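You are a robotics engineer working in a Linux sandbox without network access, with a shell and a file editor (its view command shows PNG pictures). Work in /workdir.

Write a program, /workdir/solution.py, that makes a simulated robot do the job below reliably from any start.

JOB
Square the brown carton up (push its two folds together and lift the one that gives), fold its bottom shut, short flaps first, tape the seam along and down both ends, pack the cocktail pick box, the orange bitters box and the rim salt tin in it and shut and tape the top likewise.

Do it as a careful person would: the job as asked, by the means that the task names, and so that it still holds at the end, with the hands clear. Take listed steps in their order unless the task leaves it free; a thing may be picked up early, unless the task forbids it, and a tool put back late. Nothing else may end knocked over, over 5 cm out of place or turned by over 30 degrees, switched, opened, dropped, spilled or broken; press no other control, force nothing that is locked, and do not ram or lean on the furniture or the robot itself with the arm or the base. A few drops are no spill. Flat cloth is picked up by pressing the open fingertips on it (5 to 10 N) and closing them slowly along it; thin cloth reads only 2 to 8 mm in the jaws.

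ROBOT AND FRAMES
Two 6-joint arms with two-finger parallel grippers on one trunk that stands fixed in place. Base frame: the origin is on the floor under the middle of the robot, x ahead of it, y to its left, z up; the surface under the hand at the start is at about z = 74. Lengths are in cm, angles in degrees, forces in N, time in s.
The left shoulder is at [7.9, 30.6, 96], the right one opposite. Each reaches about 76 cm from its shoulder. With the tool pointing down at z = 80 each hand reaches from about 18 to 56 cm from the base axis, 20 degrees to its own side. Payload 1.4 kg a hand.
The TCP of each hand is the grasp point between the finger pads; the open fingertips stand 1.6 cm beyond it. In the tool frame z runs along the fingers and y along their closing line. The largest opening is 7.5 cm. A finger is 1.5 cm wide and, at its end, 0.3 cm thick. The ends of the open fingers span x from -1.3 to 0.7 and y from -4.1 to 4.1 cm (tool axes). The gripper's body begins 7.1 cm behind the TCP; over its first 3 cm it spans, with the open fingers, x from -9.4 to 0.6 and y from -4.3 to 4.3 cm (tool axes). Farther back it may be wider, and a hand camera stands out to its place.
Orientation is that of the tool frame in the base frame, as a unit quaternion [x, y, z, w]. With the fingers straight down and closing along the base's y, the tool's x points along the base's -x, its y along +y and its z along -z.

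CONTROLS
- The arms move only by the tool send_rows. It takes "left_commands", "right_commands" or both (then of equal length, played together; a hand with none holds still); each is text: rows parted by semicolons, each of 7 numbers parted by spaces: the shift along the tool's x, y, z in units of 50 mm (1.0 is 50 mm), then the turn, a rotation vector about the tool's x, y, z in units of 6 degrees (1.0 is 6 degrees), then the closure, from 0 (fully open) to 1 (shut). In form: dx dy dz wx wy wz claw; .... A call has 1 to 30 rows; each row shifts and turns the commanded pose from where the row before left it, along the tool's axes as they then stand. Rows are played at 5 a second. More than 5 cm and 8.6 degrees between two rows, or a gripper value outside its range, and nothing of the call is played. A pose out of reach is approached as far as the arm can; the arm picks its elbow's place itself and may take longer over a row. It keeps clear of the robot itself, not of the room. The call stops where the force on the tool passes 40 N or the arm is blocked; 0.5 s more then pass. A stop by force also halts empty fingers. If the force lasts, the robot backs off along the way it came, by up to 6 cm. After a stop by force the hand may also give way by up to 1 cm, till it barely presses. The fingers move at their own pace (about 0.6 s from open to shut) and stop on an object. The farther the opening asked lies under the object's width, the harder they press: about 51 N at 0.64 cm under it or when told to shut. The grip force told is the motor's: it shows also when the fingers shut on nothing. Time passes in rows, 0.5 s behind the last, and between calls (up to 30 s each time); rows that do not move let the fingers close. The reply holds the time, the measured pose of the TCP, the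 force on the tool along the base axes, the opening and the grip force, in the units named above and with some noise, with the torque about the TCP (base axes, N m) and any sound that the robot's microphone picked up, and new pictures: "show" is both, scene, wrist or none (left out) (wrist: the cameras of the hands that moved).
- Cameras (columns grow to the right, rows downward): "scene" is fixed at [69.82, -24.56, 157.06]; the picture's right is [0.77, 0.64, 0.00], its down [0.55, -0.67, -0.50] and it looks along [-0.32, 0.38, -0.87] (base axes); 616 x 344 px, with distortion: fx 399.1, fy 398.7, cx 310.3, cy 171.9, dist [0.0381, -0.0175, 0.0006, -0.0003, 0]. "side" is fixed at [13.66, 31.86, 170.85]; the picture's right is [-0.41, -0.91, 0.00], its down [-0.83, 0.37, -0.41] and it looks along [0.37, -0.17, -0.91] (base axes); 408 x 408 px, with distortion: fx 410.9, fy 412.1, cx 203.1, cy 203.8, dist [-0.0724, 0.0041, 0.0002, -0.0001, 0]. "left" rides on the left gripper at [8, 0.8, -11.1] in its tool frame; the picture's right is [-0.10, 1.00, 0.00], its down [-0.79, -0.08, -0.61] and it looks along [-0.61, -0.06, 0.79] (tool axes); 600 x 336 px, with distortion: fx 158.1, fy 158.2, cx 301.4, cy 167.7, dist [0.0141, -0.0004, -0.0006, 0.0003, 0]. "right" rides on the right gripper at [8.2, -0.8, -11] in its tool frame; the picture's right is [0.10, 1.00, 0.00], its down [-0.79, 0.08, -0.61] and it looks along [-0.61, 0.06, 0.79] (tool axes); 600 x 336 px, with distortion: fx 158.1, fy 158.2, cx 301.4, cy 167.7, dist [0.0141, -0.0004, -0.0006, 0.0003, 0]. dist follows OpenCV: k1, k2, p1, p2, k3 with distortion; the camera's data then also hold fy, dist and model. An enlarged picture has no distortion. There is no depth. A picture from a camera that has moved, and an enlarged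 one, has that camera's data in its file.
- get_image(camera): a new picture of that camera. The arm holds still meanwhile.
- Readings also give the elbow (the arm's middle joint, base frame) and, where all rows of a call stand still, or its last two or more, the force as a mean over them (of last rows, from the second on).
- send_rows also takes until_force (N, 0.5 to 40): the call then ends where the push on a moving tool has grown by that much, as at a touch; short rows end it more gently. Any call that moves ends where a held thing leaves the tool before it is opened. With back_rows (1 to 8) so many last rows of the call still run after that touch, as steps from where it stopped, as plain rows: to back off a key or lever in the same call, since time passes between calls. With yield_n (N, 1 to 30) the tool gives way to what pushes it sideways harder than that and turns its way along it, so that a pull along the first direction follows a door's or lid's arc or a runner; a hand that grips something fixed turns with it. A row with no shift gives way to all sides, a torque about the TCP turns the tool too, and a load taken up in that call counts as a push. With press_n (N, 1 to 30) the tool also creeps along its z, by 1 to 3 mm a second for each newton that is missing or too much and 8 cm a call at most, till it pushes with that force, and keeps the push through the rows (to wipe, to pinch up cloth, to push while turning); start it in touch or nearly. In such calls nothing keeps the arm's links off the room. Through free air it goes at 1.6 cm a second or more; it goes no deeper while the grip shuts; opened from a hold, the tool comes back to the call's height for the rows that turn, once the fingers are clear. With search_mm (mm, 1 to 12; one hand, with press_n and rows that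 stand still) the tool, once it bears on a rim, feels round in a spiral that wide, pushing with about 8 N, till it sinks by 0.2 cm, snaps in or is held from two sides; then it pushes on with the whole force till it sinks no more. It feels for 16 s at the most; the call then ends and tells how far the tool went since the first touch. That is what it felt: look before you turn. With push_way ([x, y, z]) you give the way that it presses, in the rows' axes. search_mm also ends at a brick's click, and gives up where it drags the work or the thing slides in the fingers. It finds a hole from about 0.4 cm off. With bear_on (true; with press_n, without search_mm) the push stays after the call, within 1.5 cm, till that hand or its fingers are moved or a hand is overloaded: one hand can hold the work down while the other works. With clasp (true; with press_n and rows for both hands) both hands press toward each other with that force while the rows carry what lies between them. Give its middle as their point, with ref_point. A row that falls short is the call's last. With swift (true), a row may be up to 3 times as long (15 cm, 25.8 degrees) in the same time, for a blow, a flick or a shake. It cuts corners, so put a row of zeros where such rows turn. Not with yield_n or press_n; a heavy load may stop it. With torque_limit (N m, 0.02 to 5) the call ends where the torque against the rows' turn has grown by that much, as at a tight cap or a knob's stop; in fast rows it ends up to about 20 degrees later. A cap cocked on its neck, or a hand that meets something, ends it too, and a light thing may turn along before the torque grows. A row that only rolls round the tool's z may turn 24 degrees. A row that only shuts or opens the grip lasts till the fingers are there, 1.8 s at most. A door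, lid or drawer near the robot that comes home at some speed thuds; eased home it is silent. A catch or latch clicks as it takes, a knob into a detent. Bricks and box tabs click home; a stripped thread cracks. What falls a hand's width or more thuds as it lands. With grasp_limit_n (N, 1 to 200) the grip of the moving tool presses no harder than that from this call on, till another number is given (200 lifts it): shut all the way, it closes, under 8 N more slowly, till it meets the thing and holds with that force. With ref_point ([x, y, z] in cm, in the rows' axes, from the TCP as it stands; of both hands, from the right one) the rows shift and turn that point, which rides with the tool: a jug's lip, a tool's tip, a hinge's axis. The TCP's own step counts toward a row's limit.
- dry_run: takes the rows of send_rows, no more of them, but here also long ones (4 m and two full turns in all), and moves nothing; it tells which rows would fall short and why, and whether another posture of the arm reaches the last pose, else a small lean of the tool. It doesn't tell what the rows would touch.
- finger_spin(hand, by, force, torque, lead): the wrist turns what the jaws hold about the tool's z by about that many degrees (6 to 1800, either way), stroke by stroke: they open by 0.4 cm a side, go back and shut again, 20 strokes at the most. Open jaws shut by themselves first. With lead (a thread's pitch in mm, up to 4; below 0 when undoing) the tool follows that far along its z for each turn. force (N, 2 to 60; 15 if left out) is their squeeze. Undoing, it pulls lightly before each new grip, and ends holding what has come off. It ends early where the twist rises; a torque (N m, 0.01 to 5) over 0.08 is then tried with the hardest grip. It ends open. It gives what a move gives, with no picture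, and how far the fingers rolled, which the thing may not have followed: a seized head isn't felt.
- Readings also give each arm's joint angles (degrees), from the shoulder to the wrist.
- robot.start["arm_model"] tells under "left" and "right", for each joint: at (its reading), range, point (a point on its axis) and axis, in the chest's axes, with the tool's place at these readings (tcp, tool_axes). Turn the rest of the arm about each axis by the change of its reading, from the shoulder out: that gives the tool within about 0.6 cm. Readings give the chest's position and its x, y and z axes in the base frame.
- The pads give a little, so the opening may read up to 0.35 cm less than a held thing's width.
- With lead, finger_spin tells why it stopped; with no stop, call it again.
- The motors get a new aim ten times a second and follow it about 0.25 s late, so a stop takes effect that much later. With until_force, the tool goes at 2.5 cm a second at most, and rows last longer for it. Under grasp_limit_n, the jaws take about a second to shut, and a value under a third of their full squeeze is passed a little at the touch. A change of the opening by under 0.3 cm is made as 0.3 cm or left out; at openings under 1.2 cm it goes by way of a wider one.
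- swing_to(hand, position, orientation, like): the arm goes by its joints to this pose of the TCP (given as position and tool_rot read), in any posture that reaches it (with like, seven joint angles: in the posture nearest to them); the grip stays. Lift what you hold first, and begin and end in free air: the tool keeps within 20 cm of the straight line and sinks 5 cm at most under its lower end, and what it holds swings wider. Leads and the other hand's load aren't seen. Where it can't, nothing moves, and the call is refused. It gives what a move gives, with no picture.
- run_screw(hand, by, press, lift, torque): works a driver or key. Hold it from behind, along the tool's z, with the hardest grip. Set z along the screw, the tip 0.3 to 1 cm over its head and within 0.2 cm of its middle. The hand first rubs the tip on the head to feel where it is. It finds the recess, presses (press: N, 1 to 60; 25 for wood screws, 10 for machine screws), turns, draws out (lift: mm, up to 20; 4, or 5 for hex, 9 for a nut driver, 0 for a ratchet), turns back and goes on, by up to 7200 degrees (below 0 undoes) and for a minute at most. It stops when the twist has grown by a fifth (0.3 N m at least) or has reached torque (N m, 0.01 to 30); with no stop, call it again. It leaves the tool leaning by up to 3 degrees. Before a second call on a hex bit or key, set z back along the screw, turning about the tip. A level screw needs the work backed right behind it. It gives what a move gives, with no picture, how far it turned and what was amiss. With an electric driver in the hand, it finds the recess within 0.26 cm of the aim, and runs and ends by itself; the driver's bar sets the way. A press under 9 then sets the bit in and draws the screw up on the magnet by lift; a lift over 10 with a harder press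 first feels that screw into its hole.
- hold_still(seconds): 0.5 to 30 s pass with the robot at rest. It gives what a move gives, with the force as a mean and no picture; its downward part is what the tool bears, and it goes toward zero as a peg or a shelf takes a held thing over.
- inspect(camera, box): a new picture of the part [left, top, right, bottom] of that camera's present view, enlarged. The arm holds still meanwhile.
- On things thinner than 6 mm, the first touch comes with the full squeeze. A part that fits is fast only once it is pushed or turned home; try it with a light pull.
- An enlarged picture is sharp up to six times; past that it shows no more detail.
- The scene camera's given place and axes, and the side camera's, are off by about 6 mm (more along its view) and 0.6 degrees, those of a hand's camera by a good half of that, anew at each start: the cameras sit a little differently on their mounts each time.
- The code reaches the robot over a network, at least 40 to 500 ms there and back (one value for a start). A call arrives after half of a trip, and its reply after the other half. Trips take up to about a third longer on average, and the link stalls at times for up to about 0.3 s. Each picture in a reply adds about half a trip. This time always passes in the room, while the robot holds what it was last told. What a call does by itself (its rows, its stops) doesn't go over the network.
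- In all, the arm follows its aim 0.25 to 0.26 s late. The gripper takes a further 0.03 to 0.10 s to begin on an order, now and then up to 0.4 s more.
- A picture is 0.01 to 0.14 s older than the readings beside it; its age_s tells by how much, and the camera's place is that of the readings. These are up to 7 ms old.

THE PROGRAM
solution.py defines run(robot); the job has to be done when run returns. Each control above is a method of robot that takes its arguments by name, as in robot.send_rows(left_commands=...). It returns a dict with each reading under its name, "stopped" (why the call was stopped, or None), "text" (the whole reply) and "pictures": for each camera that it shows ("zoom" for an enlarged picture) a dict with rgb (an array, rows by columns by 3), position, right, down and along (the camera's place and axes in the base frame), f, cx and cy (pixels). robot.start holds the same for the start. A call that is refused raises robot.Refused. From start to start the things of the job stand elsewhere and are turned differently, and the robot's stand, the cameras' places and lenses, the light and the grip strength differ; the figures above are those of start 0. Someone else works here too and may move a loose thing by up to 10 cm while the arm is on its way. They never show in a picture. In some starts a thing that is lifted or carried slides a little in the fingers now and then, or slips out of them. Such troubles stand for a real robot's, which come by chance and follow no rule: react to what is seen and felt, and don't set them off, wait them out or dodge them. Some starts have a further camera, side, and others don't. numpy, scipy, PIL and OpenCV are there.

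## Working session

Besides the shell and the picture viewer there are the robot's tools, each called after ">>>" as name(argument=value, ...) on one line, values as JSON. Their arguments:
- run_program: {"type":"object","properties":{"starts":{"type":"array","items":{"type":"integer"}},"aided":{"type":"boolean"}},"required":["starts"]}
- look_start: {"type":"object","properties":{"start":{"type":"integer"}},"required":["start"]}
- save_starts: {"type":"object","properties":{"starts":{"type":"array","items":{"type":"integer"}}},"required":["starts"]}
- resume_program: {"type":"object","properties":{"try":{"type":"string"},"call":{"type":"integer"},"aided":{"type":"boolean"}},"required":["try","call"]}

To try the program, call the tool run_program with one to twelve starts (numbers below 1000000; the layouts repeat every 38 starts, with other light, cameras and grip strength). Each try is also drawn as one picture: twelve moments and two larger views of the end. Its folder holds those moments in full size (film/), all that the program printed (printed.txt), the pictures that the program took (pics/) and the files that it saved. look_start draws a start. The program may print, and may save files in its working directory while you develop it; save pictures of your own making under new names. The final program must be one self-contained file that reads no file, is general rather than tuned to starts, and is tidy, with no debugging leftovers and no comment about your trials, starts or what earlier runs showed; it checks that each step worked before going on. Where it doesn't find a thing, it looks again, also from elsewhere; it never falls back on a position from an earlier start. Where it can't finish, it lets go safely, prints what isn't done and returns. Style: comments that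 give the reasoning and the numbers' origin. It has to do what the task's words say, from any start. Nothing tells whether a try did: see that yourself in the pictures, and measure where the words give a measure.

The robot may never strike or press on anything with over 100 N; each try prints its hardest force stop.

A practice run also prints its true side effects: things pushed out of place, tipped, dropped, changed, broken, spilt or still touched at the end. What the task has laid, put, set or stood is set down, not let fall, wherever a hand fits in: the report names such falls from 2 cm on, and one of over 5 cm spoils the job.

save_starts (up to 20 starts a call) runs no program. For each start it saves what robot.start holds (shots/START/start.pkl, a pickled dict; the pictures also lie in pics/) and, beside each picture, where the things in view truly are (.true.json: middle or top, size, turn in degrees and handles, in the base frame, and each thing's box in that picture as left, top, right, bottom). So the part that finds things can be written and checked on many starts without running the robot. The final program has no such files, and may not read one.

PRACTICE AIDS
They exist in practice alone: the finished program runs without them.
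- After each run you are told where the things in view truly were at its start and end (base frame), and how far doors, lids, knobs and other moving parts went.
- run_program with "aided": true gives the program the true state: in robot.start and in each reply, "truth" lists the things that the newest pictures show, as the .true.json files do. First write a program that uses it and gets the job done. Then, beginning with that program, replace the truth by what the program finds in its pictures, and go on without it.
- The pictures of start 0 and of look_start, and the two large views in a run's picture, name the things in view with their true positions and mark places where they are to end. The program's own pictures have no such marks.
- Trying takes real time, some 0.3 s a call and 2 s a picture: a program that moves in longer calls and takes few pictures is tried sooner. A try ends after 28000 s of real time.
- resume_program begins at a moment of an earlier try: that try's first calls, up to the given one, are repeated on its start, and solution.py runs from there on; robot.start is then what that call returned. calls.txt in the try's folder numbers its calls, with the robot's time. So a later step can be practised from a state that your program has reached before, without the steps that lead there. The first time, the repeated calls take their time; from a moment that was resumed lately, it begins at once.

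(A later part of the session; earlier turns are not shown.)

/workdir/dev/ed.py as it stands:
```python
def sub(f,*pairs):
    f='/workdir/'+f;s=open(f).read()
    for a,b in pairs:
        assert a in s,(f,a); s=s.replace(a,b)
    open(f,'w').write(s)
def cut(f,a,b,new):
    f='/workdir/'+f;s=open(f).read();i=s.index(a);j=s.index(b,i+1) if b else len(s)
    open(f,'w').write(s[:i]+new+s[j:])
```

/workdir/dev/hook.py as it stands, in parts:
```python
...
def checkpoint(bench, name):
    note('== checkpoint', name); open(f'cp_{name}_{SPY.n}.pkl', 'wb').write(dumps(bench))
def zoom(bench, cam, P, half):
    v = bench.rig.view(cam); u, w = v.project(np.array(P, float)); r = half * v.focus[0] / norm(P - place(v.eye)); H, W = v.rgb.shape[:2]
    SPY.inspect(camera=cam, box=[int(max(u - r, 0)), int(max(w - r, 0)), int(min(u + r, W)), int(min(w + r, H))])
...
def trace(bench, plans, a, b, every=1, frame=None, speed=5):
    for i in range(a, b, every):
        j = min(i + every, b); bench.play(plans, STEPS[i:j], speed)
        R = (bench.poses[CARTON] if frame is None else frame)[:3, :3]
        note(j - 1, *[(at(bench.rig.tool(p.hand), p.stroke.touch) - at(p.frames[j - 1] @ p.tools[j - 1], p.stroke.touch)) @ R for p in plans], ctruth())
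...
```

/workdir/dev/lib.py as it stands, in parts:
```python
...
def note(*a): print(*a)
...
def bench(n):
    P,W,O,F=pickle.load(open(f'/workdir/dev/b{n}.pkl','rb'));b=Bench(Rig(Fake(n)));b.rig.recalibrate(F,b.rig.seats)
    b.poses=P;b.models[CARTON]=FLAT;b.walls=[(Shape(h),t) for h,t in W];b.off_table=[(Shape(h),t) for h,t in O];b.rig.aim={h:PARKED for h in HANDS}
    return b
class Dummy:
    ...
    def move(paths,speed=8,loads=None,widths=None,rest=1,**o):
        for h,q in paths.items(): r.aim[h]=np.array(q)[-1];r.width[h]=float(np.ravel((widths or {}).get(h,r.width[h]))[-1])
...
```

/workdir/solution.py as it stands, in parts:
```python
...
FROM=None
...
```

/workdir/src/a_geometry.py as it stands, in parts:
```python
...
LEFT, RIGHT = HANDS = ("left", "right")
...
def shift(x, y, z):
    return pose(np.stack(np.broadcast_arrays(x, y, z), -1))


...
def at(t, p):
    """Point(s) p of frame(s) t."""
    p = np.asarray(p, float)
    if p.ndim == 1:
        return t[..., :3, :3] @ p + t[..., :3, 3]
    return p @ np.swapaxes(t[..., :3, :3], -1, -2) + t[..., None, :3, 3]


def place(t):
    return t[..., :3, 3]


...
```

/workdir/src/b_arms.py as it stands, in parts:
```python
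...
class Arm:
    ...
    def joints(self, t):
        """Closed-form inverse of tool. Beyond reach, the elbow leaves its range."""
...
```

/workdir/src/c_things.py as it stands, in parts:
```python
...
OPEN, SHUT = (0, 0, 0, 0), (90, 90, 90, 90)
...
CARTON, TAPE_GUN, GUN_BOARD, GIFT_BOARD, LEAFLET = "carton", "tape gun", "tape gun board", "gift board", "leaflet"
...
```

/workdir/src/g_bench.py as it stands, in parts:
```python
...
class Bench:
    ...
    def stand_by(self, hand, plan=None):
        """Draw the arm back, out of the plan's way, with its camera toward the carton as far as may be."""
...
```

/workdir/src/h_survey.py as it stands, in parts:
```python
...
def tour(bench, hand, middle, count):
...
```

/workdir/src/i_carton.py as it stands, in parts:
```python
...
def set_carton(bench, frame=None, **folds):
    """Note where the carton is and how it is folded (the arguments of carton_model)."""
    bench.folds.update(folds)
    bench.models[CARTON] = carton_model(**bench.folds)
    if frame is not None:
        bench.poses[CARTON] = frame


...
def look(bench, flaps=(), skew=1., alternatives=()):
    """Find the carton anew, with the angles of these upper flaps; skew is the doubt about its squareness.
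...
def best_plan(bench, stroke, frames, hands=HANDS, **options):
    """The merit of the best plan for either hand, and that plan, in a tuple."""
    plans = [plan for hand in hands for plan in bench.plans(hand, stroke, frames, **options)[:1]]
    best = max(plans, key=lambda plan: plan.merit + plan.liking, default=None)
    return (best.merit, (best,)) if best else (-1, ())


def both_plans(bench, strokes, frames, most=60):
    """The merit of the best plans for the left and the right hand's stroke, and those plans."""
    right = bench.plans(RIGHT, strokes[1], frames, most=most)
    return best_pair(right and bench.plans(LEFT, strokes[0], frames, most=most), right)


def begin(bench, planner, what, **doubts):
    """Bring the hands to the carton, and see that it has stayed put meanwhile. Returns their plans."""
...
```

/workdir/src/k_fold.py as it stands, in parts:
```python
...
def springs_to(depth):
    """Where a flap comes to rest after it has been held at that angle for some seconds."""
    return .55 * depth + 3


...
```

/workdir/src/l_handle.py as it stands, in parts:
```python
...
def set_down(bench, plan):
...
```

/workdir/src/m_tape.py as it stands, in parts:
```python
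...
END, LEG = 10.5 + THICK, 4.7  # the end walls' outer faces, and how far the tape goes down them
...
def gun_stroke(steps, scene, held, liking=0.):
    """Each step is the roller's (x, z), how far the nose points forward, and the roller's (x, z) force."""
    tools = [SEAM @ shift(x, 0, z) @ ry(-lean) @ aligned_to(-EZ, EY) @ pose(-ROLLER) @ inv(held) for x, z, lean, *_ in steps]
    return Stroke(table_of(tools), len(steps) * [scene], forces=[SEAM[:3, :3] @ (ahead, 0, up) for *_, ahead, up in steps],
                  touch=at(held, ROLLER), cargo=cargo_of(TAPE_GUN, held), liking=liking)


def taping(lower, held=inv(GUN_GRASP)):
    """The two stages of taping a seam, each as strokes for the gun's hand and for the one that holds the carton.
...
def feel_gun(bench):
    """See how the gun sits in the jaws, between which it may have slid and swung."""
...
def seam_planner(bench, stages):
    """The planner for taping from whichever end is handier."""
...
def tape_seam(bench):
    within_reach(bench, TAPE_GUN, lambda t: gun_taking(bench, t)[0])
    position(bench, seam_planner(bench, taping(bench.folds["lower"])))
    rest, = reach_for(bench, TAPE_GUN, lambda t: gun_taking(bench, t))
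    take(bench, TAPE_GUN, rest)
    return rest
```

```bash
cd /workdir && cat src/l_handle.py src/m_tape.py; cat dev/hook.py dev/lib.py dev/z2.py dev/y2.py; cat dev/B dev/C dev/F dev/L
```

```text
# ---------------------------------------------------------------- taking up and setting down

GUN_WEIGHT, GUN_MIDDLE = 3.6, vec(2.5, -.5, 0)
LIFT = 5.


class Slipped(Trouble):
    """A thing is not, or no longer, in the fingers."""


def locate(bench, name, hand=None):
    """Find a loose thing anew; if it does not show from here, look for it with that hand's camera."""
    views = pictures(bench)
    for _ in range(3):
        t, model, others = bench.poses[name], bench.models[name], bench.solids(name)
        x, share, count = fit(lambda x: moved(slid(t, x), model), (2, 2, 10), views, others)
        results = [(share * (count > 15), slid(t, x))]
        if first(results[0]) < .5:
            results += [find(model, views, vec(*place(t)[:2], TABLE + base + RESTS[name]), 16, TURNS[name], others)[::-1]
                        for base in (BOARD, 0)]
        share, t = max(results, key=first)
        note('locate', name, share, len(results), terr(name, t))
        if share > .35:
            bench.poses[name] = t
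            return
        views += tour(bench, hand or min(HANDS, key=lambda hand: norm(MOUNT[hand] - place(t))), place(bench.poses[name]), 3)
    raise Trouble(f"the {name} is lost from sight")


def grasping(name, tools, liking=0., grasps=None):
    """Come down on a thing with open jaws. Played backward, it is letting go."""
    above = shift(0, 0, LIFT) @ tools
    return Stroke(table_of([above, shift(0, 0, LIFT / 2) @ tools, tools]), 3 * [MODELS[name]], min(WIDTHS[name] + 2.6, WIDE),
                  touching=10, liking=liking, grasps=np.arange(len(tools)) if grasps is None else grasps)


@functools.cache
def any_grasp(name):
    along = {TAPE_GUN: (-6.5, -8, -10), PICKS: (-3, 0, 3), BITTERS: (-3, 0, 3), SALT: [0]}[name]
    x, yaw, pitch = choices(along, range(0, 360, 20 if name == SALT else 180), range(-20, 51, 10))
    y, z = (HANDLE_Y, -1.6) if name == TAPE_GUN else (0, -.3)
    return grasping(name, tips_at(x, y, z, rz(yaw) @ ry(-pitch) @ DOWN), -np.abs(pitch) / 200 - np.abs(x) / 30)


def matching(takes, leaves):
    """The merit of the best plans for taking and for leaving a thing that hold it alike, and those plans."""
    best = {plan.grasp: plan for plan in leaves[::-1]}
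    pairs = [(plan, best[plan.grasp]) for plan in takes if plan.grasp in best]
    return max([(min(a.merit, b.merit), (a, b)) for a, b in pairs], key=liked, default=(-1, ()))


def reach_for(bench, name, planner):
    """Bring a hand over the thing, and see that it has stayed put meanwhile. Returns the planner's plans."""
    for _ in range(4):
        t = bench.poses[name]
        merit, plans = planner(t)
        if not plans:
            break
        note('take', name, merit, plans[0].hand)
        bench.ready(plans[0])
        locate(bench, name, plans[0].hand)
        change = bench.poses[name] @ inv(t)
        if norm(at(change @ t, BALLS[name][:, :3]) - at(t, BALLS[name][:, :3])).max() < 1.2:
            plans[0].frames = change @ plans[0].frames
            bench.ready(plans[0])
            return plans
    raise Slipped(f"the {name} has been moved")


def take(bench, name, plan):
    rig, hand, t = bench.rig, plan.hand, bench.poses[name]
    bench.play([plan])
    bench.grip({hand: 0}, grasp_limit_n=200 if name == TAPE_GUN else 15)  # the goods' boxes are thin
    held = inv(plan.frames[-1] @ plan.tools[-1]) @ t
    bench.held[hand] = name, held
    if not holds(bench, hand):
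        del bench.held[hand]
        bench.grip({hand: WIDE})
        bench.play([plan], STEPS[::-1])
        raise Slipped(f"the fingers have missed the {name}")
    del bench.poses[name]
    bench.cargo[hand] = cargo_of(name, held)
    if name == TAPE_GUN:
        rig.borne[hand] = [(at(held, GUN_MIDDLE), GUN_WEIGHT * EZ)]
    rig.move({hand: bench.postures(plan)[::-1]}, 5)


def cargo_of(name, held):
    return np.column_stack([at(held, BALLS[name][:, :3]), BALLS[name][:, 3]])


def holds(bench, hand):
    return abs(bench.rig.opening(hand) - WIDTHS[bench.held[hand][0]] + .1) < .5


def let_go(bench, hand, width):
    name, held = bench.held.pop(hand)
    bench.cargo[hand], bench.rig.borne[hand] = NOTHING, []
    bench.rig.move({hand: [bench.rig.aim[hand]]}, 4)
    bench.grip({hand: width})


def set_down(bench, plan):
    hand, name = plan.hand, bench.held[plan.hand][0]
    bench.clear_way(plan)
    bench.go(hand, bench.postures(plan)[0], 15)
    bench.rig.move({hand: bench.postures(plan)}, 4)
    let_go(bench, hand, plan.stroke.widths[-1])
    bench.poses[name] = plan.frames[-1]
    bench.play([plan], STEPS[::-1], 8)


def fetching(bench, name, hand, start):
    """The planner for taking the thing from the start to some goal."""
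    def plans(t):
        return bench.plans(hand, any_grasp(name), t, [name], 200)

    takes = plans(start)
    return lambda goal: matching(takes, takes and plans(goal))


def transfer(bench, name, goal):
    plans = reach_for(bench, name, lambda t: max([fetching(bench, name, hand, t)(goal) for hand in HANDS], key=liked))
    take(bench, name, plans[0])
    set_down(bench, plans[1])
    locate(bench, name)


def resting_places(bench, name):
    """Poses in which the thing lies free, wholly on a board or wholly on the table; the nearest first."""
    t, balls = bench.poses[name], BALLS[name]
    x, y, turn, base = choices(range(-30, 31, 2), range(-30, 31, 2), range(-180, 180, 15) if name != SALT else [0], (0, BOARD))
    poses = shift(t[0, 3] + x, t[1, 3] + y, TABLE + base + RESTS[name]) @ rz(heading(t) + turn)
    order = np.argsort(np.hypot(x, y) + np.abs(turn) / 15)
    poses, base = poses[order], base[order]
    points, foot = at(poses, balls[:, :3]), balls[:, 3] > RESTS[name] - .1
    off_boards = gaps(points[:, foot] * (1, 1, 0) + TABLE * EZ, bench.solids(*set(bench.poses) - {GUN_BOARD, GIFT_BOARD}))
    steady = np.where(base > 0, off_boards.max(1) < .1, (off_boards - balls[foot, 3]).min(1) > 1.5)
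    steady &= gaps(points[:, foot], bench.off_table).min(1) > 4
    room = gaps(points, bench.solids(name, GUN_BOARD, GIFT_BOARD) + bench.walls + TRUNK) - balls[:, 3]
    return poses[steady & (room.min(1) > 3)]


def within_reach(bench, name, judge):
    """If the judge does not like where the thing lies, lay it where it does."""
    t = bench.poses[name]
    if (merit := judge(t)) < .45:
        fetchers = [fetching(bench, name, hand, t) for hand in HANDS]
        goal, better = best_of(resting_places(bench, name)[:3000],
                               [judge, lambda goal: max(fetch(goal)[0] for fetch in fetchers)], .7)
        note('fetch', name, merit, better, goal is not None and (place(goal) - place(t), heading(goal) - heading(t)))
        if goal is not None and better > merit + .1:
            transfer(bench, name, goal)


# ---------------------------------------------------------------- taping
# The seam's frame lies on the shut flaps, with x the way that the gun travels.

SEAM = shift(0, 0, HINGE[0] + THICK / 2) @ rz(90)
END, LEG = 10.5 + THICK, 4.7  # the end walls' outer faces, and how far the tape goes down them
# Only with the hand's camera toward its nose can the wrist hang the gun nose down.
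GUN_GRASP = shift(-6.5, HANDLE_Y, 0) @ rz(180) @ DOWN
PRESSING = 4  # the number of steps in which the long flaps are pressed shut


def gun_stroke(steps, scene, held, liking=0.):
    """Each step is the roller's (x, z), how far the nose points forward, and the roller's (x, z) force."""
    tools = [SEAM @ shift(x, 0, z) @ ry(-lean) @ aligned_to(-EZ, EY) @ pose(-ROLLER) @ inv(held) for x, z, lean, *_ in steps]
    return Stroke(table_of(tools), len(steps) * [scene], forces=[SEAM[:3, :3] @ (ahead, 0, up) for *_, ahead, up in steps],
                  touch=at(held, ROLLER), cargo=cargo_of(TAPE_GUN, held), liking=liking)


def taping(lower, held=inv(GUN_GRASP)):
    """The two stages of taping a seam, each as strokes for the gun's hand and for the one that holds the carton.

    First that hand holds the flaps shut ahead of the gun. When the tape does, it holds the carton behind the gun.
    """
    shut, r = carton_model(90, SHUT, lower), ROLLER_RADIUS
    near, far = vec(8, 16, 25), vec(-56, -64, -72)  # so that the gun's frame and its blade clear the end walls
    steps = PRESSING * [(-END - r - 3, -LEG, near, 0, 0)] + [
        (-END - r - .5, -LEG, near, 0, 0), (-END - r, -LEG, near, 4, 0), (-END - r, -.5, near, 4, 1),
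        (-END - .7 * r, .7 * r - .3, near, 3, -2), (-END + .6, r, near, 1, -5), (-4, r, near, 1, -5), (2, r, near, 0, -5)]
    y, yaw, pitch, flip = choices((6.5, 8.5), (-30, -15, 0, 15, 30), range(-60, 61, 15), (90, 270))
    holding = [(6.5, 5.2, 0), (6.5, 3.4, 2), (5.8, 1.7, 10)] + (len(steps) - 3) * [(5, .2, 17)]
    ahead = Stroke(table_of([tips_at(0, y, SEAM[2, 3] + z, rz(yaw) @ rx(pitch) @ rz(flip) @ DOWN) for _, z, _ in holding]),
                   [carton_model(90, (fold, 90) * 2, lower) for fold in (52, 52, 70)] + (len(steps) - 3) * [shut],
                   [width for width, *_ in holding], [-force * EZ for *_, force in holding], touching=4, liking=-np.abs(yaw) / 150)
    first_stage = gun_stroke(steps, shut, held, -np.abs(near - 16) / 100), ahead

    steps = [(2, r, lean, 0, -5) for lean in (far, far)] + [
        (6, r, far, 1, -5), (END - .6, r, far, 1, -5), (END + .7 * r, .7 * r - .3, far, -2, -3),
        (END + r, -.5, far, -4, -1), (END + r, -LEG, far, -4, -1),
        (END + r, -LEG, -45, -4, -1), (END + r + .8, -LEG, -28, -4, -1), (END + r + 3.5, -LEG, -28, 0, 0)]
    turn = any_way((8, 22, 38))
    way, x, y = choices(range(len(turn)), (-4, 4), (-8, -2))
    heights = [3] + (len(steps) - 1) * [.3]
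    behind = Stroke(table_of([tips_at(x, y, SEAM[2, 3] + z, turn[way.astype(int)]) for z in heights]), len(steps) * [shut],
                    forces=[-16 * (z < 1) * EZ for z in heights], liking=-np.abs(x) / 30)
    return first_stage, (gun_stroke(steps, shut, held, -np.abs(far + 64) / 100), behind)


@functools.cache
def gun_grasp():
    return grasping(TAPE_GUN, GUN_GRASP[None])


def gun_taking(bench, t):
    return best_plan(bench, gun_grasp(), t, [RIGHT], things=[TAPE_GUN])


def feel_gun(bench):
    """See how the gun sits in the jaws, between which it may have slid and swung."""
    views, others = pictures(bench), bench.solids()
    tool, held = bench.rig.tool(RIGHT), bench.held[RIGHT][1]
    x, share, count = fit(lambda x: moved(tool @ nudge(x) @ held, GUN), (1, .1, .5, 1, 8, 1), views, others)
    note('gun', share, count, x, terr(TAPE_GUN, tool @ held), terr(TAPE_GUN, tool @ nudge(x) @ held))
    if share > .3:
        bench.held[RIGHT] = TAPE_GUN, nudge(x) @ held


def seam_planner(bench, stages):
    """The planner for taping from whichever end is handier."""
    def plan(frame):
        results = []
        for turned in (frame, frame @ rz(180)):
            merit, plans = both_plans(bench, stages[0][::-1], turned)
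            results.append((min(merit, both_plans(bench, stages[1][::-1], turned)[0]), plans) if plans else (-1, ()))
        return max(results, key=first)
    return plan


def tape_seam(bench):
    within_reach(bench, TAPE_GUN, lambda t: gun_taking(bench, t)[0])
    position(bench, seam_planner(bench, taping(bench.folds["lower"])))
    rest, = reach_for(bench, TAPE_GUN, lambda t: gun_taking(bench, t))
    take(bench, TAPE_GUN, rest)
    return rest


# ================= dev hook
import pickle, base64, traceback, time as _time, sys as _sys, io as _io
np.set_printoptions(precision=1, suppress=True, linewidth=220)
_LOG = []
class Spy:
    def __init__(s, robot, n=0):
        s.r, s.n, s.start, s.Refused, s.truth, s.now, s.calls = robot, n, robot.start, robot.Refused, {}, {}, []
        s.take(robot.start)
    def take(s, r):
        s.now = {t['name']: t for t in r.get('truth', [])}; s.truth.update(s.now)
    def __getattr__(s, k):
        f = getattr(s.r, k)
        def g(**kw):
            s.n += 1
            r = f(**kw); s.take(r)
            s.calls.append((s.n, k, {a: b for a, b in r.items() if a not in ('pictures', 'text')}))
            if r.get('heard'): note('   heard', r['heard'])
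            return r
        return g
def note(*a):
    _LOG.append('%d ' % SPY.n + ' '.join('%.2f' % x if isinstance(x, float) else str(x) for x in a))
def ctruth():
    T = SPY.now
    a = lambda k: '%d' % round(T['brown carton ' + k]['now']) if 'brown carton ' + k in T else '-'
    c = T.get('brown carton', {})
    return ' '.join(str(x) for x in ['|C', *c.get('centre', []), 'y', c.get('yaw'), 't', c.get('tilt'), 'W', a('left wall'), 'b', *[a(k + ' bottom flap') for k in ('left', 'right', 'front', 'back')], 't', *[a(k + ' top flap') for k in ('left', 'right', 'front', 'back')]])
class _P(pickle.Pickler):
    def persistent_id(s, o):
        if isinstance(o, Spy): return 'SPY'
        if isinstance(o, type) and globals().get(o.__name__) is o and o.__module__ == __name__: return o.__name__
class _U(pickle.Unpickler):
    def persistent_load(s, k): return globals()[k]
def dumps(o):
    b = _io.BytesIO(); _P(b).dump(o); return b.getvalue()
def loads(b): return _U(_io.BytesIO(b)).load()
def checkpoint(bench, name):
    note('== checkpoint', name); open(f'cp_{name}_{SPY.n}.pkl', 'wb').write(dumps(bench))
def zoom(bench, cam, P, half):
    v = bench.rig.view(cam); u, w = v.project(np.array(P, float)); r = half * v.focus[0] / norm(P - place(v.eye)); H, W = v.rgb.shape[:2]
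    SPY.inspect(camera=cam, box=[int(max(u - r, 0)), int(max(w - r, 0)), int(min(u + r, W)), int(min(w + r, H))])
VIEWS = []
_view = Rig.view
def view_(s, *a, **k):
    v = _view(s, *a, **k); v.call = SPY.n; v.truth = dict(SPY.now); VIEWS.append(v); return v
Rig.view = view_
def run(robot):
    global SPY
    SPY = Spy(robot, CALL)
    try:
        if STATE:
            bench = loads(base64.b64decode(STATE))
            for o, k, v in ((bench, 'held', {}), (bench.rig, 'borne', {h: [] for h in HANDS})): o.__dict__.setdefault(k, v)
        else:
            bench = Bench(Rig(SPY))
        main(bench)
    except Exception:
        note('FAIL', ' < '.join('%s:%d' % (f.name, f.lineno) for f in traceback.extract_tb(_sys.exc_info()[2])[:0:-1]), repr(_sys.exc_info()[1]))
    finally:
        for v in VIEWS: v.rgb = v.rgb.astype(np.float16); v.chroma = None
        open('views.pkl', 'wb').write(dumps(VIEWS)); open('end.pkl', 'wb').write(dumps(bench))
        open('log.txt', 'w').write('\n'.join(_LOG) + '\n'); pickle.dump((SPY.calls, SPY.truth), open('calls.pkl', 'wb'))
def cerr(frame, opening):
    T = SPY.now; W = np.array([place(frame @ wall_frame(i, opening)) for i in range(4)]); out = []
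    for k in ('brown carton', 'brown carton back wall', 'brown carton left wall', 'brown carton right wall'):
        if k in T: d = W - T[k]['centre']; out.append(d[norm(d).argmin()])
    return 'err %s %.1f ' % (np.mean(out, 0), norm(np.array(out)).max()) + ctruth() if out else ''
def trace(bench, plans, a, b, every=1, frame=None, speed=5):
    for i in range(a, b, every):
        j = min(i + every, b); bench.play(plans, STEPS[i:j], speed)
        R = (bench.poses[CARTON] if frame is None else frame)[:3, :3]
        note(j - 1, *[(at(bench.rig.tool(p.hand), p.stroke.touch) - at(p.frames[j - 1] @ p.tools[j - 1], p.stroke.touch)) @ R for p in plans], ctruth())
def terr(name, t):
    T = SPY.now.get('red tape gun' if name == TAPE_GUN else name) or SPY.now.get(name)
    return 'err %s %.1f' % (place(t) - T['centre'], wrap(2 * (heading(t) - T.get('yaw', 0))) / 2) if T else ''
import glob as _g,os,sys,time
os.environ['OMP_NUM_THREADS']='1';os.environ['OPENBLAS_NUM_THREADS']='1'
from common import truth,start,save,grid,loadpic,ortho,pickle,json,glob
for _f in sorted(_g.glob('/workdir/src/*.py')): exec(compile(open(_f).read(),_f,'exec'))
np.set_printoptions(precision=2,suppress=True,linewidth=200)
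class Fake:
    def __init__(s,n): s.start=start(n)
FLAT=moved(LYING,carton_model(2))
def trueposes(T):
    P={};T=dict(T)
    if 'red tape gun' in T: T['tape gun']=T['red tape gun']
    if 'brown carton back wall' in T:
        c=T['brown carton back wall'];a=c['axis'];yaw=T['brown carton']['yaw']+90 if 'brown carton' in T else angle(-a[1],-a[0])
        P[CARTON]=shift(*c['centre'][:2],74)@rz(yaw)@shift(0,15,0)
    for k in MODELS:
        if k in T: P[k]=pose(T[k]['centre'])@rz(T[k]['yaw']+90*(k=='tape gun board'))
    return P
def show(v,model,others=(),sc=1.5,reach=.4):
    im=cv2.resize(v.rgb.clip(0,255).astype(np.uint8),None,fx=sc,fy=sc,interpolation=cv2.INTER_CUBIC)
    o=Outline(v,model,others);a=o.pixels.copy();o.match(reach)
    for p,q,f,s in zip(a,o.pixels,o.found,o.scale):
        ok=f and norm(p-q)/s<.2
        cv2.circle(im,tuple(np.int32((p+.5)*sc).tolist()),1,(0,255,0) if ok else (255,0,255),-1)
    return im
class _U(pickle.Unpickler):
    def persistent_load(s,k): return globals().get(k)
def load(f): return _U(open(sorted(glob.glob('/workdir/runs/'+f))[-1],'rb')).load()
def views(run):
    V=load(run+'/views.pkl')
    for v in V:
        v.rgb=v.rgb.astype(np.float32);soft=cv2.GaussianBlur(v.rgb,(0,0),.8)+6;v.chroma=-1.5*np.diff(soft)/soft.sum(-1,keepdims=True)
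    return V
def note(*a): print(*a)
def sv(n):
    D,poses,faults,seats,T,E=pickle.load(open(f'/tmp/sv{n}.pkl','rb'));V=[]
    for d in D: v=View.__new__(View);v.__dict__.update(d);v.stance={h:s[::2] for h,s in v.stance.items()};V.append(v)
    b=Bench(Rig(Fake(n%38)));b.rig.recalibrate({h:np.delete(f,12) for h,f in faults.items()},seats);b.poses=poses;b.models[CARTON]=FLAT
    return b,V,T,E
def crop(v,P,half,size=300,model=None):
    u=v.project(P);r=half*v.focus[0]/dot(P-place(v.eye),v.eye[:3,2]);k=size/2/r
    M=np.array([[k,0,size/2-k*u[0]],[0,k,size/2-k*u[1]]]);im=cv2.warpAffine(v.rgb.clip(0,255).astype(np.uint8),M,(size,size),flags=cv2.INTER_CUBIC)
    for sh,t in model or []:
        if not hasattr(sh,'points'): sh=Shape(sh.half,CARD,sh.round)
        for p in v.project(at(t,sh.points)): cv2.circle(im,tuple(np.int32(np.round(M@[*p,1])).tolist()),1,(0,255,255),-1)
    return im
ALL=(0,7,13,17,21,22,12,16,3,9,28,35)
def bench(n):
    P,W,O,F=pickle.load(open(f'/workdir/dev/b{n}.pkl','rb'));b=Bench(Rig(Fake(n)));b.rig.recalibrate(F,b.rig.seats)
    b.poses=P;b.models[CARTON]=FLAT;b.walls=[(Shape(h),t) for h,t in W];b.off_table=[(Shape(h),t) for h,t in O];b.rig.aim={h:PARKED for h in HANDS}
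    return b
class Dummy:
    def hold_still(s,**k): pass
def dry(n):
    """bench whose moves only update the aims"""
    global look
    b=bench(n);r=b.rig;r.robot=Dummy();set_carton(b,b.poses[CARTON]@LYING)
    def move(paths,speed=8,loads=None,widths=None,rest=1,**o):
        for h,q in paths.items(): r.aim[h]=np.array(q)[-1];r.width[h]=float(np.ravel((widths or {}).get(h,r.width[h]))[-1])
    r.move=move;r.opening=lambda h:r.width[h];r.posture=lambda h:r.aim[h]
    G=globals();G['look']=lambda *a,**k:None;G['locate']=G['feel_gun']=G['look'];G['holds']=lambda *a:True
    return b
def top(b,extra=(),plans=(),sc=3.2):
    im=np.full((int(130*sc),int(160*sc),3),255,np.uint8)
    P=lambda p:np.int32(np.stack([(80-p[...,1])*sc,(105-p[...,0])*sc],-1))
    def draw(model,c):
        for sh,t in model:
            if sh.round: pts=np.array([(sh.half[0]*cos(a),sh.half[0]*sin(a),z*sh.half[2]) for a in range(0,360,20) for z in (-1,1)])
            else: pts=np.array(list(itertools.product((-1,1),repeat=3)))*sh.half
            cv2.polylines(im,[cv2.convexHull(P(at(t,pts)))],True,c,1)
    draw(TRUNK,(0,0,0));draw(b.walls,(0,0,255));draw(b.off_table,(0,160,0));draw(b.solids(),(180,100,0));draw(extra,(255,0,0))
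    for pl in plans:
        for p,r in zip(pl.balls[len(pl.balls)//2],pl.radii): cv2.circle(im,tuple(P(p).tolist()),int(r*sc),(120,120,120),1)
    for h in HANDS: cv2.circle(im,tuple(P(MOUNT[h]).tolist()),4,(0,0,0),-1)
    return im
def ctruth(): return ''
def main(bench):
    for flap,depth in ((1,163),(3,125),(3,163),(0,93),(2,93)):
        s=folding(flap,bench.folds['upper'],OPEN,depth)
        plans=begin(bench,lambda f:either_way(bench,s,f),'fold')
        n=s[0].tools.shape[1];H=bench.poses[CARTON]@hinge_frame(flap)
        trace(bench,plans,1,n-3,3,H)
        SPY.hold_still(seconds=5 if depth!=125 else 30)
        if depth==125: SPY.hold_still(seconds=30);SPY.hold_still(seconds=30)
        trace(bench,plans,n-3,n,3,H)
        set_carton(bench,upper=folded(bench.folds['upper'],flap,springs_to(depth)))
        look(bench,[flap],3);checkpoint(bench,'f%d%d'%(flap,depth))
def main(bench):
    if not FROM:
        survey(bench); checkpoint(bench,'survey')
        T=dict(SPY.truth);T['tape gun']=T['red tape gun']
        note(*[(place(bench.poses[k])-T[k]['centre'])[:2] for k in MODELS if k in T],cerr(bench.poses[CARTON],2))
    if FROM in (None,'survey'):
        square_up(bench); checkpoint(bench,'square')
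    K=bench.poses[CARTON];plan=carrier(bench)
    up=shift(*place(K)[:2],86.71)@rz(heading(K,1)-90)
    goal,m=best_of(spots(bench,shift(40,0,86.71)@rz(0),[0]),[lambda g:plan(K,g)[0]],.6);note(m,place(goal))
    carry(bench,goal);checkpoint(bench,'stand')
#!/usr/bin/env python3
"""B exp.py [run checkpoint]: src + hook + exp -> solution.py"""
import sys,glob,base64
s=''.join(open(f).read() for f in sorted(glob.glob('/workdir/src/*.py')))+open('/workdir/dev/hook.py').read()
state,call=None,0
if len(sys.argv)>2:
    f=sorted(glob.glob(f'/workdir/runs/{sys.argv[2]}*/cp_{sys.argv[3]}_*.pkl'))[-1];state=base64.b64encode(open(f,'rb').read());call=int(f[:-4].split('_')[-1]);print(f)
s+=f'STATE={state!r}\nCALL={call}\nFROM={(sys.argv[3] if state else None)!r}\n'+open('/workdir/dev/'+sys.argv[1]).read()
compile(s,'s','exec');open('/workdir/solution.py','w').write(s)
#!/usr/bin/env python3
"""C run from to: hands' tips and carton truth per call"""
import sys;sys.path.insert(0,'/workdir/dev')
from lib import *
calls,_=pickle.load(open(sorted(glob.glob('/workdir/runs/'+sys.argv[1]+'*/calls.pkl'))[-1],'rb'));b=load(sys.argv[1]+'*/end.pkl')
np.set_printoptions(precision=1)
for n,k,r in calls:
    if 'left_position' not in r or not int(sys.argv[2])<=n<=int(sys.argv[3]): continue
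    b.rig.reply=r;T={t['name']:t for t in r.get('truth',[])};c=T.get('brown carton',{})
    a = lambda k: '%d' % round(T['brown carton ' + k]['now']) if 'brown carton ' + k in T else '-'
    print(n,*[x for h in HANDS for x in (at(b.rig.tool(h),TIP),r[h+'_width'],np.int32(r[h+'_ft_force']))],'C',*c.get('centre',[]),c.get('yaw'),c.get('tilt'),a('left wall'),*[a(k+e+' flap') for e in(' bottom',' top') for k in ('left', 'right', 'front', 'back')],r.get('stopped') or '')
#!/bin/bash
# log + pictures of the last run
cd /workdir/dev; ./L; if [ -z "$1" ]; then python3 -c "
import cv2,os
d='/workdir/runs/'+sorted(os.listdir('/workdir/runs'))[-1]
cv2.imwrite('/workdir/view/p.png',cv2.imread(d+'/film.png')[:600])"; else python3 pics.py last "$@"; fi
#!/bin/bash
d=/workdir/runs/${1:-$(ls /workdir/runs | tail -1)}; echo $d; cut -c1-260 $d/log.txt
```

```bash
cd /workdir/dev && cat t18.py t19.py ed.py; ls ../runs | tail -14
```

```text
from lib import *
import lib
for n in [a for a in ALL if a not in(9,35)][int(sys.argv[1])::2]:
    b=dry(n);t0=time.time();L=[];lib.note=lambda *a:L.append(' '.join('%.2f'%x if isinstance(x,float) else str(x) for x in a))
    try:
        K=b.poses[CARTON];set_carton(b,shift(*at(K,(0,-5,0))[:2],86.71)@rz(heading(K,1)-90),opening=90,upper=(52,92,52,92))
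        tape_seam(b)
    except Trouble as e: L.append(repr(e))
    print(n,*L,'%.0fs'%(time.time()-t0),sep=' | ',flush=True)
from lib import *
b=dry(0);b.poses={};b.walls=[]
hand=RIGHT;w=-1;z,lower=((86.7,OPEN),(79.2,SHUT))[int(sys.argv[1])]
SS=[taping(lower,inv(shift(-6.5,-1.7,0)@ry(p)@rz(180)@DOWN)) for p in (-15,0,15)]
c=lambda m:'.' if m<0 else str(min(int(m*10),9))
A=range(-15,121,15);print(z,list(A),'pairA pairB x pitch')
for y in (-24,-12,0,12,24):
  for x in (32,38,44,50):
    o=['']*6
    for a in A:
      K=shift(x,y,z)@rz(a)
      for k,S in enumerate(SS):
        for i in (0,1): o[2*k+i]+=c(both_plans(b,S[i][::w],K,2000)[0])
    print('%3d %3d'%(x,y),*o)
def sub(f,*pairs):
    f='/workdir/'+f;s=open(f).read()
    for a,b in pairs:
        assert a in s,(f,a); s=s.replace(a,b)
    open(f,'w').write(s)
def cut(f,a,b,new):
    f='/workdir/'+f;s=open(f).read();i=s.index(a);j=s.index(b,i+1) if b else len(s)
    open(f,'w').write(s[:i]+new+s[j:])
040_start13
041_start0
041_start12
041_start13
041_start17
041_start22
041_start28
041_start35
042_start0
043_start0
044_start0
045_start0
046_start0
047_start0
```

```bash
cd /workdir/dev && cat > /tmp/e.py <<'E'
import sys;sys.path.insert(0,'/workdir/dev')
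from ed import *
cut('src/m_tape.py','    steps = [(2, r, lean, 0, -5) for lean in (far, far)]','\n\n@functools.cache','''    steps = [(2, r, 16, 0, -4), (4, r, -10, 0, -4), (6, r, -35, 0, -4), (8, r, far, 0, -4), (END - .6, r, far, 0, -4),
             (END + .5 * r, .7 * r - .3, far, 0, -1), (END + r - .6, -.7, far, -.5, 0), (END + r - 1, -2, far, -.5, 0),
             (END + r - 1.4, -3.3, far, -.5, 0), (END + r - 1.8, -LEG, far, -.5, 0),
             (END + r - 1.8, -LEG, -45, 0, 0), (END + r - 1, -LEG, -33, 0, 0), (END + r, -LEG, -20, 0, 0), (END + r + 3.5, -LEG, -20, 0, 0)]
    return first_stage, gun_stroke(steps, shut, held, -np.abs(far + 64) / 100)
''')
sub('src/m_tape.py',("both_plans(bench, stages[1][::-1], turned)[0]","best_plan(bench, stages[1], turned, [RIGHT])[0]"))
sub('src/k_fold.py',(".55 * depth + 3",".6 * depth"))
E
cp ../src/m_tape.py /tmp/m_tape_holderB.py; python3 /tmp/e.py; (python3 t18.py 0 & python3 t18.py 1; wait) | cut -c1-400
```

```text
7 | fetch tape gun -1 0.88 (array([0., 0., 0.]), np.float64(45.0)) | take tape gun 1.00 right | take tape gun 0.88 right | 2s
0 | fetch tape gun -1 1 (array([0., 0., 0.]), np.float64(-45.0)) | take tape gun 1.00 right | position -1 1 1 592 (array([41.,  6.]), 30, -15) | carry it 1.00 ['left', 'right'] | take tape gun 1.00 right | 5s
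13 | fetch tape gun -1 1 (array([0., 0., 0.]), np.float64(29.999999999999996)) | take tape gun 1.00 right | take tape gun 1.00 right | 2s
17 | fetch tape gun -1 1 (array([0., 0., 0.]), np.float64(30.0)) | take tape gun 1.00 right | position -1 1 0.78 420 (array([32., -3.]), 5, 20) | carry it 1.00 ['left', 'right'] | take tape gun 1.00 right | 6s
21 | fetch tape gun -1 1 (array([0., 0., 0.]), np.float64(59.99999999999999)) | take tape gun 1.00 right | position -1 1 0.74 804 (array([35.,  3.]), 15, 0) | carry it 1.00 ['left', 'right'] | take tape gun 1.00 right | 5s
22 | fetch tape gun -1 0.79 (array([0., 0., 0.]), np.float64(45.0)) | take tape gun 1.00 right | position -1 1 1 698 (array([47.,  3.]), 21, -9) | carry it 1.00 ['left', 'right'] | take tape gun 0.79 right | 4s
12 | fetch tape gun -1 0.89 (array([-10., -12.,   0.]), np.float64(15.000000000000007)) | take tape gun 1.00 right | position -1 1 0.78 883 (array([44., 18.]), 46, 46) | carry it 0.93 ['left', 'right'] | take tape gun 0.89 right | 6s
16 | fetch tape gun -1 1 (array([-6., -6.,  0.]), np.float64(-75.0)) | take tape gun 1.00 right | position -1 1 0.20 899 False | take tape gun 1.00 right | 11s
28 | fetch tape gun -1 1 (array([0., 0., 0.]), np.float64(30.0)) | take tape gun 1.00 right | position -1 1 0.66 574 (array([ 35., -27.]), -24, -54) | carry it 0.66 ['left', 'right'] | take tape gun 1.00 right | 4s
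3 | fetch tape gun -1 1 (array([0., 0., 0.]), np.float64(15.0)) | take tape gun 1.00 right | position -1 1 0.91 575 (array([ 41., -15.]), -124, -49) | carry it 0.91 ['left', 'right'] | take tape gun 1.00 right | 9s
```

```bash
cd /workdir/dev && cat > w1.py <<'E'
def main(bench):
    rig=bench.rig
    if FROM=='f293':
        set_carton(bench,upper=(52,95,52,95))
        bench.rest=tape_seam(bench);checkpoint(bench,'gun')
    lower=bench.folds['lower']
    if FROM in('f293','gun'):
        plans=begin(bench,seam_planner(bench,taping(lower)),'tape')
        feel_gun(bench)
        S=taping(lower,bench.held[RIGHT][1])
        plans=begin(bench,seam_planner(bench,S),'tape')
        F=plans[0].frames[0];n=len(plans[0].tools)
        trace(bench,plans,1,4,3,F)
        trace(bench,plans,4,n,2,F)
        set_carton(bench,F,upper=SHUT)
        rig.move({LEFT:[rig.arms[LEFT].joints(shift(0,0,4)@F@plans[0].tools[-1])]},5)
        bench.stand_by(LEFT,best_plan(bench,S[1],F,[RIGHT])[1][0]);look(bench);checkpoint(bench,'A')
    S=taping(lower,bench.held[RIGHT][1]);F=bench.poses[CARTON]
    m,plans=best_plan(bench,S[1],F,[RIGHT]);note(m)
    trace(bench,plans,0,4,2,F);trace(bench,plans,4,len(plans[0].tools),1,F,3)
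    look(bench);checkpoint(bench,'B')
    set_down(bench,bench.rest);bench.stand_by(RIGHT);look(bench);checkpoint(bench,'taped')
    for c in rig.seats: zoom(bench,c,place(bench.poses[CARTON]),17)
    for v in tour(bench,LEFT,at(bench.poses[CARTON],(0,16,0)),3): pass
E
./B w1.py 046 f293
```

```text
/workdir/runs/046_start0/cp_f293_178.pkl
```

>>> resume_program(try="046_start0", call=178, aided=true)

```text
start 0: the program ran to its end; ended at 673 s after 92 calls; force stops 0; side effects: tape gun is still touched; picture: runs/048_start0/film.png
truly, at the start (base frame, cm): brown carton middle [41.3, 12.3, 74.2], turned -105.0 degrees; cocktail pick box middle [41.1, 44.8, 76.0], turned -141.0 degrees; brown carton inside top [37.0, 13.5, 81.8], turned -105.0 degrees; orange bitters box middle [46.7, 37.8, 76.9], turned -141.0 degrees; rim salt tin middle [35.3, 52.0, 76.8], turned -141.0 degrees; brown carton back bottom flap middle [28.8, 0.1, 75.1], turned to 0.0 degrees (shut 90.0, open 0.0); brown carton back wall middle [37.4, -2.2, 75.1], turned to 178.0 degrees (shut 90.0, open 0.0); gift board middle [40.8, 45.2, 74.4], turned -141.0 degrees; brown carton front bottom flap middle [32.7, 14.6, 74.2], turned to 0.0 degrees (shut 90.0, open 0.0); brown carton back top flap middle [46.0, -4.5, 75.1], turned to 0.0 degrees (shut 90.0, open 0.0); brown carton left bottom flap middle [33.9, 17.4, 74.8], turned to 0.0 degrees (shut 90.0, open 0.0); brown carton left wall middle [42.1, 15.2, 74.8], turned to 2.0 degrees (shut 90.0, open 0.0); brown carton front top flap middle [49.9, 10.0, 74.2], turned to 0.0 degrees (shut 90.0, open 0.0); brown carton left top flap middle [50.3, 13.0, 74.8], turned to 0.0 degrees (shut 90.0, open 0.0); red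 tape gun middle [45.7, -29.5, 77.8], turned -17.0 degrees; tape gun board middle [46.1, -29.9, 74.4], turned -107.0 degrees
truly, at the end (base frame, cm): brown carton middle [30.3, -1.3, 86.6], turned -74.0 degrees; cocktail pick box middle [41.1, 44.8, 76.0], turned -141.0 degrees; brown carton inside top [37.7, 0.8, 91.1], turned -74.0 degrees; orange bitters box middle [46.7, 37.8, 76.9], turned -141.0 degrees; rim salt tin middle [35.3, 52.0, 76.8], turned -141.0 degrees; red tape gun middle [31.8, 22.5, 99.4], turned -73.0 degrees; brown carton left wall middle [34.8, 10.7, 86.6], turned to 87.4 degrees (shut 90.0, open 0.0); brown carton left bottom flap middle [35.7, 7.1, 90.8], turned to 97.8 degrees (shut 90.0, open 0.0); brown carton left top flap middle [34.8, 10.7, 78.2], turned to -0.0 degrees (shut 90.0, open 0.0); brown carton front bottom flap middle [34.0, -0.3, 91.7], turned to 90.5 degrees (shut 90.0, open 0.0); brown carton back bottom flap middle [41.6, 1.2, 91.7], turned to 90.4 degrees (shut 90.0, open 0.0); gift board middle [40.8, 45.2, 74.4], turned -141.0 degrees; brown carton back wall middle [45.3, 2.3, 86.6], turned to 92.6 degrees (shut 90.0, open 0.0); brown carton right bottom flap middle [39.9, -6.1, 90.8], turned to 97.7 degrees (shut 90.0, open 0.0); brown carton front top flap middle [30.4, -1.3, 77.8], turned to 0.8 degrees (shut 90.0, open 0.0); brown carton back top flap middle [45.2, 2.3, 77.8], turned to 0.9 degrees (shut 90.0, open 0.0)
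truly, parts that move: brown carton back bottom flap turns from 90 (shut) to 0 (open) degrees: 0 at the start, -1.4 to 90.5 on the way, 90.4 at the end; brown carton back wall turns from 90 (shut) to 0 (open) degrees: 178 at the start, 92.1 to 178 on the way, 92.6 at the end; brown carton front bottom flap turns from 90 (shut) to 0 (open) degrees: 0 at the start, 0 to 90.6 on the way, 90.5 at the end; brown carton back top flap turns from 90 (shut) to 0 (open) degrees: 0 at the start, 0 to 2.3 on the way, 0.9 at the end; brown carton left bottom flap turns from 90 (shut) to 0 (open) degrees: 0 at the start, 0 to 164.2 on the way, 97.8 at the end; brown carton left wall turns from 90 (shut) to 0 (open) degrees: 2 at the start, 2 to 87.9 on the way, 87.4 at the end; brown carton front top flap turns from 90 (shut) to 0 (open) degrees: 0 at the start, 0 to 1.6 on the way, 0.8 at the end; brown carton left top flap turns from 90 (shut) to 0 (open) degrees: 0 at the start, 0 to 0 on the way, -0 at the end
```

```bash
cd /workdir/dev && ./F
```

```text
/workdir/runs/048_start0
178 fetch tape gun -1 1 (array([0., 0., 0.]), np.float64(-44.99999999999999))
178 take tape gun 1.00 right
185 locate tape gun 0.80 1 err [-0.3 -0.6  0. ] 0.6
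198 locate tape gun 0.85 1 err [-0.6 -0.8  0. ] 0.4
198 position -1 1 0.78 650 (array([35.,  0.]), 19, -11)
198 carry it 1.00 ['left', 'right']
205 look 0.81 1 [0.1 0.1] 87.32 [] err [-0.8 -0.2  0.1] 1.0 |C 28.3 3.9 86.6 y -100.0 t 90 W 87 b 98 98 52 52 t 0 0 1 2
214 look 0.79 1 [0.5 0.4] 87.58 [] err [-0.8 -0.3  0.1] 0.9 |C 29.2 -2.0 86.6 y -69.0 t 90 W 87 b 98 98 52 52 t 0 0 1 1
214 take tape gun 1.00 right
221 locate tape gun 0.88 1 err [-0.5 -1.   0. ] 0.3
225 == checkpoint gun
225 tape 0.78 ['left', 'right']
234 look 0.63 1 [1.2 0.9] 87.51 [] err [-0.8 -0.3  0.1] 0.9 |C 30.2 -0.4 86.6 y -75.0 t 90 W 87 b 98 98 52 52 t 0 - 1 1
234 tape 1.00 ['left', 'right']
240 look 0.63 1 [-0.1  0. ] 87.14 [] err [-0.9 -0.3  0.1] 1.0 |C 30.2 -0.4 86.6 y -75.0 t 90 W 87 b 98 98 52 52 t 0 - 1 1
244 gun 0.55 84 [ 0.4 -0.1  0.6 -0.   2.2  0.1] err [-1.3 -0.2 -0. ] -1.6 err [-0.9 -0.  -0.5] 6.1
244 tape 0.93 ['left', 'right']
250 look 0.68 1 [ 0.1 -0. ] 87.44 [] err [-0.8 -0.2  0.1] 0.9 |C 30.2 -0.4 86.6 y -75.0 t 90 W 87 b 98 98 52 52 t 0 - 1 1
251 3 [-0.5  0.4 -0.6] [ 0.  -0.   0.2] |C 30.1 -0.4 86.6 y -75.0 t 90 W 87 b 98 98 90 90 t 0 - 1 1
252    heard rip
252 5 [-0.5  0.4 -0.6] [0.1 0.6 0.7] |C 30.2 -0.4 86.6 y -75.0 t 90 W 87 b 98 98 90 90 t 0 - 1 1
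253    heard rip
253 7 [-0.5  0.4 -0.6] [-1.1  2.5  0.4] |C 30.2 -0.4 86.6 y -75.0 t 90 W 87 b 98 98 90 90 t 0 - 1 1
254    heard rip, rip
254 9 [-0.5  0.4 -0.6] [-0.8  0.1 -0.6] |C 30.2 -0.4 86.6 y -75.0 t 90 W 87 b 98 98 90 90 t 0 - 1 1
255    heard rip, rip
255 10 [-0.5  0.4 -0.6] [-0.4 -0.6 -0.7] |C 30.2 -0.4 86.6 y -75.0 t 90 W 87 b 98 98 90 90 t 0 - 1 1
261 look 0.80 1 [0. 0.] 87.32 [] err [-0.7 -0.3  0.1] 0.8 |C 30.2 -0.4 86.6 y -75.0 t 90 W 87 b 98 98 90 90 t - 0 - 1
261 == checkpoint A
261 0.98
262    heard rip
262 1 [-0.7 -0.7 -0.8] |C 30.2 -0.4 86.6 y -75.0 t 90 W 87 b 98 98 90 90 t 0 - 1 -
264 3 [ 0.   0.7 -0.8] |C 30.2 -0.4 86.6 y -75.0 t 90 W 87 b 98 98 90 90 t 0 - 1 1
265    heard snap
265 4 [ 0.2  1.4 -1.8] |C 30.2 -0.4 86.6 y -75.0 t 90 W 87 b 98 98 90 90 t 0 - 1 1
266 5 [-0.   0.3 -0.3] |C 30.2 -0.4 86.6 y -75.0 t 90 W 87 b 98 98 90 90 t 0 - 1 1
267 6 [-0.2 -0.3  0.4] |C 30.2 -0.4 86.6 y -75.0 t 90 W 87 b 98 98 90 90 t 0 - 1 1
268 7 [-0.3 -0.3  0. ] |C 30.2 -0.9 86.6 y -74.0 t 90 W 87 b 98 98 90 90 t 0 - 1 1
269 8 [-0.3 -0.4  0.1] |C 30.3 -1.3 86.6 y -74.0 t 90 W 87 b 98 98 90 90 t 0 - 1 1
270 FAIL play:778 < move:766 < play:979 < trace:1852 < main:1880 Blocked('row 2 (row 2: the arm would meet the other arm; short by 0.4 cm and 0.0 degrees)')
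```

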